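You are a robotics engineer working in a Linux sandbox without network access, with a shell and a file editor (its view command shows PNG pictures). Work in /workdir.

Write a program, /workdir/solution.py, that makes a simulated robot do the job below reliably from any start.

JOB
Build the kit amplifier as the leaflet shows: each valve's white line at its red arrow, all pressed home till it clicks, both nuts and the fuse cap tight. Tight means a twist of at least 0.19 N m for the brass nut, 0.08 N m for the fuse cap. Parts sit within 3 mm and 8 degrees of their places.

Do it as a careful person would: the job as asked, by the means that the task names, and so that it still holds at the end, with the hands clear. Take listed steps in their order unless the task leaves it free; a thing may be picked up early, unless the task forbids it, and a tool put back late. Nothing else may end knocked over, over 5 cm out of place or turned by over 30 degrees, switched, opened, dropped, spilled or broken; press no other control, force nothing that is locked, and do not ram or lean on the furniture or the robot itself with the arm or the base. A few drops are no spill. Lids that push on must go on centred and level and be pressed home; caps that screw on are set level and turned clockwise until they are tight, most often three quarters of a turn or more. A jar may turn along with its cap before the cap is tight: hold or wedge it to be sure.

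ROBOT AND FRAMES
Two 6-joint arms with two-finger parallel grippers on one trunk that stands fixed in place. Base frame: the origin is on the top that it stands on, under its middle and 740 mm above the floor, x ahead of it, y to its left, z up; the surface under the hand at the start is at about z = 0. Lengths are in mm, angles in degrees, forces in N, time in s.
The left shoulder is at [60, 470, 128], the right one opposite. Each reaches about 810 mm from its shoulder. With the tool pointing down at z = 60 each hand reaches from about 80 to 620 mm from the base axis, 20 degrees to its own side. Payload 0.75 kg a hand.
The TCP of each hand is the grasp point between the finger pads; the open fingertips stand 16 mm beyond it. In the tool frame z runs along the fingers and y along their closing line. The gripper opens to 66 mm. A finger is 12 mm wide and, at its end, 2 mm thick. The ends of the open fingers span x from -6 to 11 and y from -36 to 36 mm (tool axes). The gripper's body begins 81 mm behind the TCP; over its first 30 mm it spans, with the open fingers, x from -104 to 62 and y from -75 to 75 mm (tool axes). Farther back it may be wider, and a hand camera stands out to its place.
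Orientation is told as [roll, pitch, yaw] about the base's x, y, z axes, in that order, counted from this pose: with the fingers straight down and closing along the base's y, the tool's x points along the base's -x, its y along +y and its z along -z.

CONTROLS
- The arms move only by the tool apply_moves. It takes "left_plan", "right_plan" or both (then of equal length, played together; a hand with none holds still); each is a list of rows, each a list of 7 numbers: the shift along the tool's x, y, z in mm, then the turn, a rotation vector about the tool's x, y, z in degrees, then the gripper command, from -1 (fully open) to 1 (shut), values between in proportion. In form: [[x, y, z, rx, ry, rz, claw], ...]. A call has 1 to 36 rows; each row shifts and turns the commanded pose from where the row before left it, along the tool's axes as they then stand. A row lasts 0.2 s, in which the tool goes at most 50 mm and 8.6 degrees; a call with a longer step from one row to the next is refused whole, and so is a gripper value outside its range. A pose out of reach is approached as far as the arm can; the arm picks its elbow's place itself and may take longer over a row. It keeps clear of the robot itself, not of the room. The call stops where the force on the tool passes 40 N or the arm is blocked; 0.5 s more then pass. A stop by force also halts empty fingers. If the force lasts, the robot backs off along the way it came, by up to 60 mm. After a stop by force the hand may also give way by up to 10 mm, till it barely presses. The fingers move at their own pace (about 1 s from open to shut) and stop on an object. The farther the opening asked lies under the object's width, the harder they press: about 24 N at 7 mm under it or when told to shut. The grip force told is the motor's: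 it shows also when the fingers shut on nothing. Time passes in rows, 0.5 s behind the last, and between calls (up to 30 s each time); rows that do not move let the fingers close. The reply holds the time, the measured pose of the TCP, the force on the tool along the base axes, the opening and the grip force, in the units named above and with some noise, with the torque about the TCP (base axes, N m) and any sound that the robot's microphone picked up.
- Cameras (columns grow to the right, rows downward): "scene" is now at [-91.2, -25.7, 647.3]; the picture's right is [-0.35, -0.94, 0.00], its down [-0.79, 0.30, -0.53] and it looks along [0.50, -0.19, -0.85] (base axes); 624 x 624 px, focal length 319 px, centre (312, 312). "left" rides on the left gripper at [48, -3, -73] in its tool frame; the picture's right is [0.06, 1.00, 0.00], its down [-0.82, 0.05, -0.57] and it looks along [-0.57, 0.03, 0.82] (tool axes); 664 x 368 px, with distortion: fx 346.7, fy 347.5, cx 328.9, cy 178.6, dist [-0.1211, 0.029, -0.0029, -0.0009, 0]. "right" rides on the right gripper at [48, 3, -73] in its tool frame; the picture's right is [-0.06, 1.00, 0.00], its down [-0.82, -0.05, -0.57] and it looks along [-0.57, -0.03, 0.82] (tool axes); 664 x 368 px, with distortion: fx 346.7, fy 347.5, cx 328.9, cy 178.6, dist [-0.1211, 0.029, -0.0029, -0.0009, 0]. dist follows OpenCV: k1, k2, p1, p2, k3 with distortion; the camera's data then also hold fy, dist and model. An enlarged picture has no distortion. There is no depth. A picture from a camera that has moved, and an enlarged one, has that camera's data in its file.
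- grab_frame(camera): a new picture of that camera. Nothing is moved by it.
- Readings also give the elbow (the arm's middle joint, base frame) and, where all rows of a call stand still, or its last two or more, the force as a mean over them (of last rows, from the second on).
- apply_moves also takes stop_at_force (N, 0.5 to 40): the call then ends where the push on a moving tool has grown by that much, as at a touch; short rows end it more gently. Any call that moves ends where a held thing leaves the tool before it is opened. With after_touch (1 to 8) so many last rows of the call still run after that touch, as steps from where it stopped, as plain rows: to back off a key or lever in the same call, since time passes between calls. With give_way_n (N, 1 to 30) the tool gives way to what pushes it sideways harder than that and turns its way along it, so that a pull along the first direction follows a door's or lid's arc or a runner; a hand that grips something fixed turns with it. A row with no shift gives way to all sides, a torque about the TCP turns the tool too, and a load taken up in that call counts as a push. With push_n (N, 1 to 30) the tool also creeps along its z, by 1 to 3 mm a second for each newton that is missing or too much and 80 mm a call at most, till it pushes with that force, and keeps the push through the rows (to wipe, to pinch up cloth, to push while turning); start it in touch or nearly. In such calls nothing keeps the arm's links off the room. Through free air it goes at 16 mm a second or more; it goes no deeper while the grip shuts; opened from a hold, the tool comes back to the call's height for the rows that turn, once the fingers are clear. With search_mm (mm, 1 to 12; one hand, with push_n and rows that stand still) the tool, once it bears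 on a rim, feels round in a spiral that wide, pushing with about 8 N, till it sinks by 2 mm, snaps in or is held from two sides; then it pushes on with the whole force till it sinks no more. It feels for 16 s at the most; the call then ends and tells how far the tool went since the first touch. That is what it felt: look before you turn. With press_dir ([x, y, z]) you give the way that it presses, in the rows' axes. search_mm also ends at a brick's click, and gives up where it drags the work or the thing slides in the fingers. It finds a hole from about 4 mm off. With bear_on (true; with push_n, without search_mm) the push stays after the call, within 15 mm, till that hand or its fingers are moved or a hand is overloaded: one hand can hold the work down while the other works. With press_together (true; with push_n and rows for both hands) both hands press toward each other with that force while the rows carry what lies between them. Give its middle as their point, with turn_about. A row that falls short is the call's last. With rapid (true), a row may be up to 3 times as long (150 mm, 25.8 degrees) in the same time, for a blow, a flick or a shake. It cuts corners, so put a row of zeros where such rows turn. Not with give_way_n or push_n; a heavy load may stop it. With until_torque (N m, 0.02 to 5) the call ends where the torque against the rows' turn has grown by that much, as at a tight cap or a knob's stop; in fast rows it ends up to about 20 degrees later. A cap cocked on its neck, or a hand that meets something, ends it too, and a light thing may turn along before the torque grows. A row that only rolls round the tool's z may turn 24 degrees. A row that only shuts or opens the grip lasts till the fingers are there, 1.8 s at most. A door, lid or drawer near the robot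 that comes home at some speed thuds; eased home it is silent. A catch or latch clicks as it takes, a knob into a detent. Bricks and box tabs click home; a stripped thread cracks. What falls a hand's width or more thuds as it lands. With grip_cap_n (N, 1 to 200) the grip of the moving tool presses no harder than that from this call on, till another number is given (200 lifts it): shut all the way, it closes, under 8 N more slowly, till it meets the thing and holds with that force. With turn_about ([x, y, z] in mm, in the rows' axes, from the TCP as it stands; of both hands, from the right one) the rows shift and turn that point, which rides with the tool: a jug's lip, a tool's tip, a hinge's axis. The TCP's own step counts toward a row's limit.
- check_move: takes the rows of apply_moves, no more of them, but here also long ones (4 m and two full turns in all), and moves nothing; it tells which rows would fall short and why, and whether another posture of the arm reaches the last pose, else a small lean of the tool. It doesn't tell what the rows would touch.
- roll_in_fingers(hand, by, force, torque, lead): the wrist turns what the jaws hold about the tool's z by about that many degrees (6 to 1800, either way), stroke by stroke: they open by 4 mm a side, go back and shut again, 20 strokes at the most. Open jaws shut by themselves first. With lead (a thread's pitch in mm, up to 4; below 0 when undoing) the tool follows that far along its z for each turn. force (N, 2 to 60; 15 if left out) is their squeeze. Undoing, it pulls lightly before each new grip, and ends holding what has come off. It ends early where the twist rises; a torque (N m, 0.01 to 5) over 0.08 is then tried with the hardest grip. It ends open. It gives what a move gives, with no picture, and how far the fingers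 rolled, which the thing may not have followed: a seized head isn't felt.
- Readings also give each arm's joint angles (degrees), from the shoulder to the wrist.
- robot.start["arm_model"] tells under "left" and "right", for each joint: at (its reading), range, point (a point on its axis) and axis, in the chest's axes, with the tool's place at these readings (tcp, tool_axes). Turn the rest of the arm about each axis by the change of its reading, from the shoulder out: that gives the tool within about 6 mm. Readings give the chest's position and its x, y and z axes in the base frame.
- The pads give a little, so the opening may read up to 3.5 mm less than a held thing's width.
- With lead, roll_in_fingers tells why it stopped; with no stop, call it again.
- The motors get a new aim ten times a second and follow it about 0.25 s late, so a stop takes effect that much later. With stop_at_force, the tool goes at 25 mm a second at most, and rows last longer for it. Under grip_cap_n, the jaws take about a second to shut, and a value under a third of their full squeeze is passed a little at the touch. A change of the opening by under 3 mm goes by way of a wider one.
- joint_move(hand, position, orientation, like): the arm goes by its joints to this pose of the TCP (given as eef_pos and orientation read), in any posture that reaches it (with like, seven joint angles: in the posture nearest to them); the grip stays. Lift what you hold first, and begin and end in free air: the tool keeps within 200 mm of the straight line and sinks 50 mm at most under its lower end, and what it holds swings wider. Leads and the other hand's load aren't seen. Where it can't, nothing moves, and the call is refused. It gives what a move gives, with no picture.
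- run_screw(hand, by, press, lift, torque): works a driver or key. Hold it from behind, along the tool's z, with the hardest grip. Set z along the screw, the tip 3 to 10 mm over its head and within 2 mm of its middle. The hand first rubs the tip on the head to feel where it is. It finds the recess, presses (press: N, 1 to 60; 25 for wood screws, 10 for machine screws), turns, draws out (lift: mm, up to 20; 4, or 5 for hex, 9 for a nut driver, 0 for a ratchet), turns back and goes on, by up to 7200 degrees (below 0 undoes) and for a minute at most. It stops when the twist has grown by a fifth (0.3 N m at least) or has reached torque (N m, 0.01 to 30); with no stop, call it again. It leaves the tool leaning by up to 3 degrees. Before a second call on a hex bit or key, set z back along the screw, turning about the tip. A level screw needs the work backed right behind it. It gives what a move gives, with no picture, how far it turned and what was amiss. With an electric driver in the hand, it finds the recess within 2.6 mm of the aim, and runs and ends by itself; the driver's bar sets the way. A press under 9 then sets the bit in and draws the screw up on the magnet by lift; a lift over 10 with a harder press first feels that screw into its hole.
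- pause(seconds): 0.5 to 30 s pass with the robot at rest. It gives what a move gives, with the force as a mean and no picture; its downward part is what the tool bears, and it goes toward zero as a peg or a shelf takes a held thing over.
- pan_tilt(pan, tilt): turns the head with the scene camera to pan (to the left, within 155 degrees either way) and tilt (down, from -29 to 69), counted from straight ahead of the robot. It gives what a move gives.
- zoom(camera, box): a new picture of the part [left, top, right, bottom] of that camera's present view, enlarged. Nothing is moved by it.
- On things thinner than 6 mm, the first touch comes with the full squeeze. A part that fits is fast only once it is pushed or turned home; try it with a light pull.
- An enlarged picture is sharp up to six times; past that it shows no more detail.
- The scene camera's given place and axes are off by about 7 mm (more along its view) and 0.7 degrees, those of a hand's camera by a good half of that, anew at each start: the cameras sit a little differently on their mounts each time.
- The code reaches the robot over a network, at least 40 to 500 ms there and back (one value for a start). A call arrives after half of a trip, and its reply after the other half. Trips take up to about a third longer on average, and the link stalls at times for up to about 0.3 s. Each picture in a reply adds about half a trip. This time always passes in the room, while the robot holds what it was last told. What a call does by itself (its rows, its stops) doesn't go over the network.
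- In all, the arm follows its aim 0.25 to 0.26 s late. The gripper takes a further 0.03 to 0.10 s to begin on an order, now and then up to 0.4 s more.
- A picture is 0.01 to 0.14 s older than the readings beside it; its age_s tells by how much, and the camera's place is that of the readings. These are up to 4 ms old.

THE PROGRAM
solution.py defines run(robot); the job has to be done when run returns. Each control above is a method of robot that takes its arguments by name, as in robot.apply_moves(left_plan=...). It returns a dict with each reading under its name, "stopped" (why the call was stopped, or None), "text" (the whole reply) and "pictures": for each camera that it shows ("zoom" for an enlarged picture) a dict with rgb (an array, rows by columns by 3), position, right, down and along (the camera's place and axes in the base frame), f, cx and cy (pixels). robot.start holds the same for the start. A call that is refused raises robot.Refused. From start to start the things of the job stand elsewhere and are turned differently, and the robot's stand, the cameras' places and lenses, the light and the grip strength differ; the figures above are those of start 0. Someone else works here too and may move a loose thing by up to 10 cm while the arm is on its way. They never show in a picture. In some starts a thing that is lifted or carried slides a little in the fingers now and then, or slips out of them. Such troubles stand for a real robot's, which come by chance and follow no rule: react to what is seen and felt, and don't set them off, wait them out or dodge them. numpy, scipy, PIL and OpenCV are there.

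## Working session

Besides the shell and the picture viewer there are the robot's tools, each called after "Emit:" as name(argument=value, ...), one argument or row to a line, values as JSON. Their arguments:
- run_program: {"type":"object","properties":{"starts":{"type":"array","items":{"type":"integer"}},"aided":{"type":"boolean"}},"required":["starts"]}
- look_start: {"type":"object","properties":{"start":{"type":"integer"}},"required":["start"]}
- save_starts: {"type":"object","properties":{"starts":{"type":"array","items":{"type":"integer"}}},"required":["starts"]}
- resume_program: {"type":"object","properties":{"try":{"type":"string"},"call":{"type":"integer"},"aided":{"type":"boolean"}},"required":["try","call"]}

Start 0 reads:
t: 0.0
left_eef_pos: [394.5, 468.5, 202.1]
left_orientation: [0.1, 1.1, -0.1]
left_wrist_force: [0.2, -0.1, 0.7]
left_moment: [0.0, 0.0, -0.03]
left_width: 66.1
left_gripper_force: 0.1
left_joint angles: [0.3, -3.7, 0.0, 99.4, -0.1, 85.5, 0.2]
left_elbow: [101.7, 470.7, 432.8]
right_eef_pos: [285.3, -306.1, 314.9]
right_orientation: [-0.5, 0.8, 0.2]
right_wrist_force: [0.5, 0.6, -0.2]
right_moment: [0.02, 0.01, 0.02]
right_width: 66.1
right_gripper_force: 0.1
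right_joint angles: [36.0, -12.5, 0.0, 86.8, 0.1, 106.6, 35.8]
right_elbow: [52.4, -473.1, 436.0]
chest position: [0.1, -0.0, 127.7]
chest axes: [[1.0, 0.0, 0.0], [0.0, 1.0, 0.0], [0.0, 0.0, 1.0]]
head pan, tilt: [-20.5, 57.7]
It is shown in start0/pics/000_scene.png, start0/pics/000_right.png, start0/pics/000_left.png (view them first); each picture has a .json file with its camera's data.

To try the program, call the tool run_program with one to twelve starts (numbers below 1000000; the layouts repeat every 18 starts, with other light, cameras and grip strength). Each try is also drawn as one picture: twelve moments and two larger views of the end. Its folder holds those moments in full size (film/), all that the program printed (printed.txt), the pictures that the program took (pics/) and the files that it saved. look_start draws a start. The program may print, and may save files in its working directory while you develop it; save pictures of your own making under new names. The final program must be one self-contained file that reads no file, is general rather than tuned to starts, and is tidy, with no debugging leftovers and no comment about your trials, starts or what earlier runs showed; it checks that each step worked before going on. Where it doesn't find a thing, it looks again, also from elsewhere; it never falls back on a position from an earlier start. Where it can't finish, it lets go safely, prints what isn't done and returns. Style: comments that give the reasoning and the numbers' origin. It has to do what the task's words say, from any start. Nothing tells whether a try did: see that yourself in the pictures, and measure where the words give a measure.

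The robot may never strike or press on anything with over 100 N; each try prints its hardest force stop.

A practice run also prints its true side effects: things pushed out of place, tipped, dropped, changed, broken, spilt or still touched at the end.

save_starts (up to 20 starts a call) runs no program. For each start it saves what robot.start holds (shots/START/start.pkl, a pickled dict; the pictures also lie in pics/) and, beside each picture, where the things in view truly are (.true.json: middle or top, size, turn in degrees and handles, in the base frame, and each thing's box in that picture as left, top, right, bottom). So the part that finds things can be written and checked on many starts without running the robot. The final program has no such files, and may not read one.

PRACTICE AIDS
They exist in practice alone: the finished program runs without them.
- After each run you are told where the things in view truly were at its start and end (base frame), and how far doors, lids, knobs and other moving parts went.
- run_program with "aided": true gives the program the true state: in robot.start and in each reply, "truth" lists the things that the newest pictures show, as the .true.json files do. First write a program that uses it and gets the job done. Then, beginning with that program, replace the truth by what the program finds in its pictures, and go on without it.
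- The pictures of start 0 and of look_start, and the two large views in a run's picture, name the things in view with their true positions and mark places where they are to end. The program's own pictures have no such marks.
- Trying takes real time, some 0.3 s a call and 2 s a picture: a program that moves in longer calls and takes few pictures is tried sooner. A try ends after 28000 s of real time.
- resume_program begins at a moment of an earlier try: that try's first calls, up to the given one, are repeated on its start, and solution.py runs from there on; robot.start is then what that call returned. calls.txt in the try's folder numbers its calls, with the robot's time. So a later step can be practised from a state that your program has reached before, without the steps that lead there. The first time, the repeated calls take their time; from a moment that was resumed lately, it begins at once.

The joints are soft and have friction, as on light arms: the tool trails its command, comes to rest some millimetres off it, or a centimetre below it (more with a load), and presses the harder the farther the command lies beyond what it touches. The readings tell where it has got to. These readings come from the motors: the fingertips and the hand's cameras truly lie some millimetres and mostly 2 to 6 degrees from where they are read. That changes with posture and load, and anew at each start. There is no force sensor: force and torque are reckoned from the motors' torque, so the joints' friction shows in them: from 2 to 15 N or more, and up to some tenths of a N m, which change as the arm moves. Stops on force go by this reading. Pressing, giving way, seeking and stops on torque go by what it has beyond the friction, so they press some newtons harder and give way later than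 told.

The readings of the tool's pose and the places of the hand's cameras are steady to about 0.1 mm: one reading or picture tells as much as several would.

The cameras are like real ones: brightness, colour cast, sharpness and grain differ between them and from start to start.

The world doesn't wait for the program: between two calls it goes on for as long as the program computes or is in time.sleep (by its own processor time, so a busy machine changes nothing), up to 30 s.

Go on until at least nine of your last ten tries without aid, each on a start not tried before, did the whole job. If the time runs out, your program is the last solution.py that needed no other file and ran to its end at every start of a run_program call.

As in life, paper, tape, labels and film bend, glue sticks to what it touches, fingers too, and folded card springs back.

```bash
cd /workdir; ls -laR . | head -50; cat start0/pics/*.json; nproc; free -g; python3 -c "import cv2, scipy, numpy; print(cv2.__version__, scipy.__version__, numpy.__version__)"
```

```text
.:
total 16
drwxr-xr-x  4 agent agent 4096 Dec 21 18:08 .
drwxr-xr-x 22 root  root  4096 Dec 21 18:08 ..
drwxr-xr-x  2 agent agent 4096 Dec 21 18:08 pics
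drwxr-xr-x  3 agent agent 4096 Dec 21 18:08 start0

./pics:
total 8
drwxr-xr-x 2 agent agent 4096 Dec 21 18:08 .
drwxr-xr-x 4 agent agent 4096 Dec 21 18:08 ..

./start0:
total 12
drwxr-xr-x 3 agent agent 4096 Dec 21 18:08 .
drwxr-xr-x 4 agent agent 4096 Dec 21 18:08 ..
drwxr-xr-x 2 agent agent 4096 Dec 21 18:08 pics

./start0/pics:
total 1188
drwxr-xr-x 2 agent agent   4096 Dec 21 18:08 .
drwxr-xr-x 3 agent agent   4096 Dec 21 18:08 ..
-rw-r--r-- 1 agent agent    273 Jan  1  1970 000_left.json
-rw-r--r-- 1 agent agent 284024 Jan  1  1970 000_left.png
-rw-r--r-- 1 agent agent    276 Jan  1  1970 000_right.json
-rw-r--r-- 1 agent agent 328071 Jan  1  1970 000_right.png
-rw-r--r-- 1 agent agent    193 Jan  1  1970 000_scene.json
-rw-r--r-- 1 agent agent 576659 Jan  1  1970 000_scene.png
{"position": [347.7, 465.7, 275.1], "right": [-0.0587, 0.9983, 0.0035], "down": [0.8279, 0.0467, 0.5589], "along": [0.5578, 0.0357, -0.8292], "f": 346.7, "cx": 328.9, "cy": 178.6, "fy": 347.5, "dist": [-0.1211, 0.029, -0.0029, -0.0009, 0], "model": "radial", "age_s": 0.02}{"position": [239.1, -302.4, 389.2], "right": [0.0565, 0.9983, -0.0093], "down": [0.8254, -0.0414, 0.563], "along": [0.5617, -0.0395, -0.8264], "f": 346.7, "cx": 328.9, "cy": 178.6, "fy": 347.5, "dist": [-0.1211, 0.029, -0.0029, -0.0009, 0], "model": "radial", "age_s": 0.026}{"position": [-91.2, -25.7, 647.3], "right": [-0.3497, -0.9369, 0.0], "down": [-0.7923, 0.2957, -0.5336], "along": [0.5, -0.1866, -0.8457], "f": 319.3, "cx": 312.0, "cy": 312.0, "age_s": 0.015}2
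               total        used        free      shared  buff/cache   available
Mem:               3           0           3           0           0           3
Swap:              0           0           0
4.12.0 1.16.1 2.3.5
```

View /workdir/start0/pics/000_scene.png

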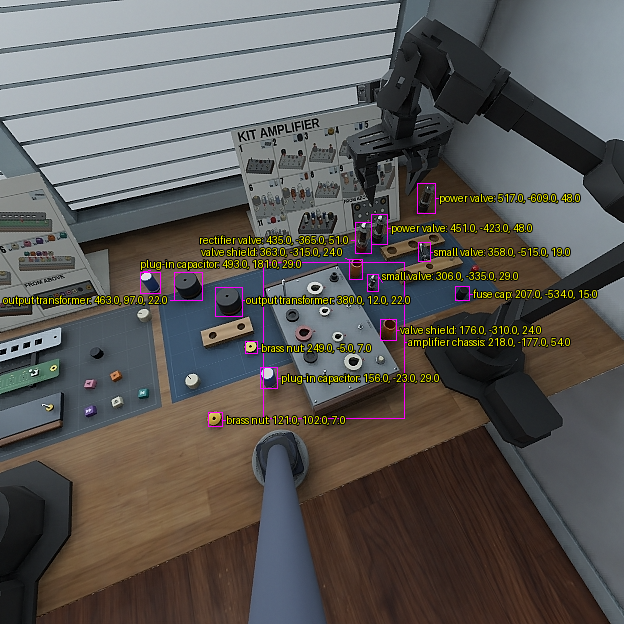

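View /workdir/start0/pics/000_right.png

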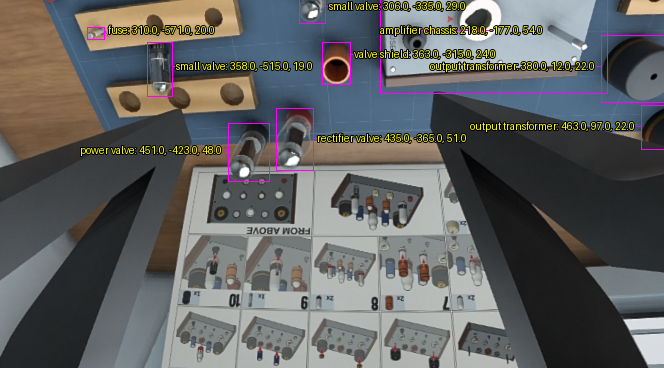

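View /workdir/start0/pics/000_left.png

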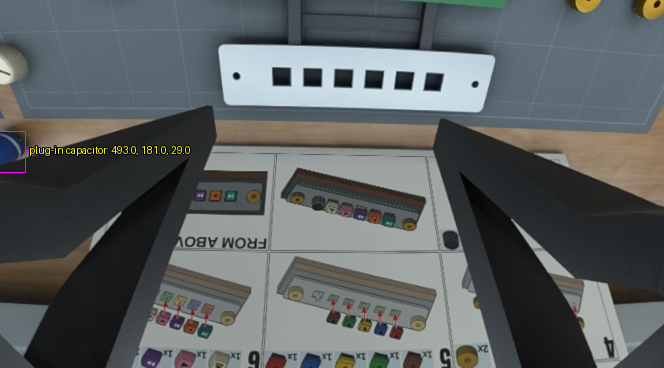

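Emit:
save_starts(
  starts=[0,1,2,3,4,5,6,7,8,9,10,11,12,13,14,15,16,17],
)

```text
shots/0: start.pkl, pics/000_scene.true.json, pics/000_right.true.json, pics/000_left.true.json
shots/1: start.pkl, pics/000_scene.true.json, pics/000_right.true.json, pics/000_left.true.json
shots/2: start.pkl, pics/000_scene.true.json, pics/000_right.true.json, pics/000_left.true.json
shots/3: start.pkl, pics/000_scene.true.json, pics/000_right.true.json, pics/000_left.true.json
shots/4: start.pkl, pics/000_scene.true.json, pics/000_right.true.json, pics/000_left.true.json
shots/5: start.pkl, pics/000_scene.true.json, pics/000_right.true.json, pics/000_left.true.json
shots/6: start.pkl, pics/000_scene.true.json, pics/000_right.true.json, pics/000_left.true.json
shots/7: start.pkl, pics/000_scene.true.json, pics/000_right.true.json, pics/000_left.true.json
shots/8: start.pkl, pics/000_scene.true.json, pics/000_right.true.json, pics/000_left.true.json
shots/9: start.pkl, pics/000_scene.true.json, pics/000_right.true.json, pics/000_left.true.json
shots/10: start.pkl, pics/000_scene.true.json, pics/000_right.true.json, pics/000_left.true.json
shots/11: start.pkl, pics/000_scene.true.json, pics/000_right.true.json, pics/000_left.true.json
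shots/12: start.pkl, pics/000_scene.true.json, pics/000_right.true.json, pics/000_left.true.json
shots/13: start.pkl, pics/000_scene.true.json, pics/000_right.true.json, pics/000_left.true.json
shots/14: start.pkl, pics/000_scene.true.json, pics/000_right.true.json, pics/000_left.true.json
shots/15: start.pkl, pics/000_scene.true.json, pics/000_right.true.json, pics/000_left.true.json
shots/16: start.pkl, pics/000_scene.true.json, pics/000_right.true.json, pics/000_left.true.json
shots/17: start.pkl, pics/000_scene.true.json, pics/000_right.true.json, pics/000_left.true.json
```

```bash
cd /workdir; ls -R shots/0; cat shots/0/pics/000_scene.true.json; python3 -c "
import pickle
d=pickle.load(open('shots/0/start.pkl','rb'))
for k,v in d.items():
    if k=='pictures':
        for c,p in v.items(): print(c,{a:(b.shape if hasattr(b,'shape') and b.size>20 else b) for a,b in p.items()})
    else: print(k,v)
"
```

```text
shots/0:
pics
start.pkl

shots/0/pics:
000_left.json
000_left.png
000_left.true.json
000_right.json
000_right.png
000_right.true.json
000_scene.json
000_scene.png
000_scene.true.json
{"time_s": 0.0, "things": [{"name": "amplifier chassis", "centre": [218.0, -177.0, 54.0], "size": [324.0, 194.0, 108.0], "yaw": 2.0, "tilt": 0, "foot_top_z": [0.0, 108.0], "box": [263, 262, 404, 418]}, {"name": "output transformer", "centre": [380.0, 12.0, 22.0], "size": [52.0, 52.0, 44.0], "yaw": -87.0, "tilt": 0, "foot_top_z": [0.0, 44.0], "box": [215, 287, 242, 316]}, {"name": "output transformer", "centre": [463.0, 97.0, 22.0], "size": [52.0, 52.0, 44.0], "yaw": 137.0, "tilt": 0, "foot_top_z": [0.0, 44.0], "box": [174, 272, 202, 300]}, {"name": "fuse", "centre": [310.0, -571.0, 20.0], "size": [6.0, 6.0, 32.0], "yaw": -90.0, "tilt": 0, "foot_top_z": [4.0, 36.0]}, {"name": "brass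 nut", "centre": [249.0, -5.0, 7.0], "size": [24.0, 24.0, 13.0], "yaw": 37.0, "tilt": 0, "foot_top_z": [0.0, 13.0], "box": [245, 341, 257, 353]}, {"name": "brass nut", "centre": [121.0, 102.0, 7.0], "size": [24.0, 24.0, 13.0], "yaw": 0.0, "tilt": 0, "foot_top_z": [0.0, 13.0], "box": [208, 412, 222, 426]}, {"name": "plug-in capacitor", "centre": [493.0, 181.0, 29.0], "size": [28.0, 28.0, 58.0], "yaw": -6.0, "tilt": 0, "foot_top_z": [0.0, 58.0], "box": [140, 272, 160, 293]}, {"name": "plug-in capacitor", "centre": [156.0, -23.0, 29.0], "size": [28.0, 28.0, 58.0], "yaw": -178.0, "tilt": 0, "foot_top_z": [0.0, 58.0], "box": [260, 367, 277, 388]}, {"name": "rectifier valve", "centre": [435.0, -365.0, 51.0], "size": [37.0, 37.0, 102.0], "yaw": 53.0, "tilt": 0, "foot_top_z": [0.0, 102.0], "box": [355, 222, 371, 253]}, {"name": "small valve", "centre": [306.0, -335.0, 29.0], "size": [21.0, 21.0, 57.0], "yaw": 123.0, "tilt": 0, "foot_top_z": [0.0, 57.0], "box": [367, 274, 378, 291]}, {"name": "small valve", "centre": [358.0, -515.0, 19.0], "size": [21.0, 21.0, 57.0], "yaw": -20.0, "tilt": 63, "foot_top_z": [-5.0, 43.0], "box": [418, 242, 430, 261]}, {"name": "valve shield", "centre": [363.0, -315.0, 24.0], "size": [27.0, 27.0, 48.0], "yaw": 83.0, "tilt": 0, "foot_top_z": [0.0, 48.0], "box": [349, 259, 362, 279]}, {"name": "valve shield", "centre": [176.0, -310.0, 24.0], "size": [27.0, 27.0, 48.0], "yaw": 86.0, "tilt": 0, "foot_top_z": [0.0, 48.0], "box": [380, 319, 396, 340]}, {"name": "power valve", "centre": [451.0, -423.0, 48.0], "size": [32.0, 32.0, 95.0], "yaw": 0.0, "tilt": 0, "foot_top_z": [0.0, 95.0], "box": [371, 214, 387, 244]}, {"name": "power valve", "centre": [517.0, -609.0, 48.0], "size": [32.0, 32.0, 95.0], "yaw": 44.0, "tilt": 0, "foot_top_z": [0.0, 95.0], "box":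 [417, 183, 435, 213]}, {"name": "fuse cap", "centre": [207.0, -534.0, 15.0], "size": [22.0, 22.0, 30.0], "yaw": -130.0, "tilt": 0, "foot_top_z": [0.0, 30.0], "box": [455, 286, 469, 300]}]}stopped None
text t: 0.0
left_eef_pos: [394.5, 468.5, 202.1]
left_orientation: [0.1, 1.1, -0.1]
left_wrist_force: [0.2, -0.1, 0.7]
left_moment: [0.0, 0.0, -0.03]
left_width: 66.1
left_gripper_force: 0.1
left_joint angles: [0.3, -3.7, 0.0, 99.4, -0.1, 85.5, 0.2]
left_elbow: [101.7, 470.7, 432.8]
right_eef_pos: [285.3, -306.1, 314.9]
right_orientation: [-0.5, 0.8, 0.2]
right_wrist_force: [0.5, 0.6, -0.2]
right_moment: [0.02, 0.01, 0.02]
right_width: 66.1
right_gripper_force: 0.1
right_joint angles: [36.0, -12.5, 0.0, 86.8, 0.1, 106.6, 35.8]
right_elbow: [52.4, -473.1, 436.0]
chest position: [0.1, -0.0, 127.7]
chest axes: [[1.0, 0.0, 0.0], [0.0, 1.0, 0.0], [0.0, 0.0, 1.0]]
head pan, tilt: [-20.5, 57.7]
t 0.0
left_eef_pos [394.5, 468.5, 202.1]
left_orientation [0.1, 1.1, -0.1]
left_wrist_force [0.2, -0.1, 0.7]
left_moment [0.0, 0.0, -0.03]
left_width 66.1
left_gripper_force 0.1
left_joint angles [0.3, -3.7, 0.0, 99.4, -0.1, 85.5, 0.2]
left_elbow [101.7, 470.7, 432.8]
right_eef_pos [285.3, -306.1, 314.9]
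right_orientation [-0.5, 0.8, 0.2]
right_wrist_force [0.5, 0.6, -0.2]
right_moment [0.02, 0.01, 0.02]
right_width 66.1
right_gripper_force 0.1
right_joint angles [36.0, -12.5, 0.0, 86.8, 0.1, 106.6, 35.8]
right_elbow [52.4, -473.1, 436.0]
chest position [0.1, -0.0, 127.7]
chest axes [[1.0, 0.0, 0.0], [0.0, 1.0, 0.0], [0.0, 0.0, 1.0]]
head pan, tilt [-20.5, 57.7]
scene {'position': array([-91.2, -25.7, 647.3]), 'right': array([-0.3497, -0.9369,  0.    ]), 'down': array([-0.7923,  0.2957, -0.5336]), 'along': array([ 0.5   , -0.1866, -0.8457]), 'f': 319.3, 'cx': 312.0, 'cy': 312.0, 'age_s': 0.015, 'rgb': (624, 624, 3)}
right {'position': array([ 239.1, -302.4,  389.2]), 'right': array([ 0.0565,  0.9983, -0.0093]), 'down': array([ 0.8254, -0.0414,  0.563 ]), 'along': array([ 0.5617, -0.0395, -0.8264]), 'f': 346.7, 'cx': 328.9, 'cy': 178.6, 'fy': 347.5, 'dist': array([-0.1211,  0.029 , -0.0029, -0.0009,  0.    ]), 'model': 'radial', 'age_s': 0.026, 'rgb': (368, 664, 3)}
left {'position': array([347.7, 465.7, 275.1]), 'right': array([-0.0587,  0.9983,  0.0035]), 'down': array([0.8279, 0.0467, 0.5589]), 'along': array([ 0.5578,  0.0357, -0.8292]), 'f': 346.7, 'cx': 328.9, 'cy': 178.6, 'fy': 347.5, 'dist': array([-0.1211,  0.029 , -0.0029, -0.0009,  0.    ]), 'model': 'radial', 'age_s': 0.02, 'rgb': (368, 664, 3)}
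arm_model {'left': {'at': [0.31, -3.73, 0.0, 99.36, -0.1, 85.53, 0.21], 'range': [[-175.0, 175.0], [-104.0, 70.0], [0.0, 0.0], [2.0, 178.0], [-175.0, 175.0], [-105.0, 126.0], [-175.0, 175.0]], 'point': [[60.0, 470.0, -48.0], [60.0, 470.0, 0.0], [60.0, 470.0, 0.0], [99.9, 469.8, 303.3], [298.9, 468.7, 283.7], [398.4, 468.1, 273.9], [396.3, 468.3, 169.1]], 'axis': [[0.0, 0.0, -1.0], [0.0055, 1.0, 0.0], [0.0, 0.0, 0.0], [0.0055, 1.0, 0.0], [-0.9952, 0.0055, 0.098], [0.0057, 1.0, 0.0018], [0.0201, -0.0019, 0.9998]], 'slides': [False, False, False, False, False, False, False], 'tcp': [394.5, 468.5, 74.2], 'tool_axes': [[-0.9998, 0.0012, 0.0193], [0.0013, 1.0, 0.0018], [-0.0193, 0.0019, -0.9998]]}, 'right': {'at': [35.97, -12.47, 0.0, 86.85, 0.12, 106.63, 35.8], 'range': [[-175.0, 175.0], [-104.0, 70.0], [0.0, 0.0], [2.0, 178.0], [-175.0, 175.0], [-105.0, 126.0], [-175.0, 175.0]], 'point': [[60.0, -470.0, -48.0], [60.0, -470.0, 0.0], [60.0, -470.0, 0.0], [54.6, -473.9, 305.8], [210.5, -360.7, 359.7], [288.5, -304.2, 386.6], [286.8, -305.1, 281.9]], 'axis': [[0.0, 0.0, 1.0], [-0.5874, 0.8093, 0.0], [0.0, 0.0, 0.0], [-0.5874, 0.8093, 0.0], [0.7794, 0.5657, 0.2692], [-0.5879, 0.8089, 0.002], [-0.0155, -0.0087, -0.9998]], 'slides': [False, False, False, False, False, False, False], 'tcp': [285.4, -305.9, 186.9], 'tool_axes': [[-0.9999, -0.0027, 0.0147], [-0.0028, 1.0, -0.0087], [-0.0147, -0.0087, -0.9999]]}}
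```

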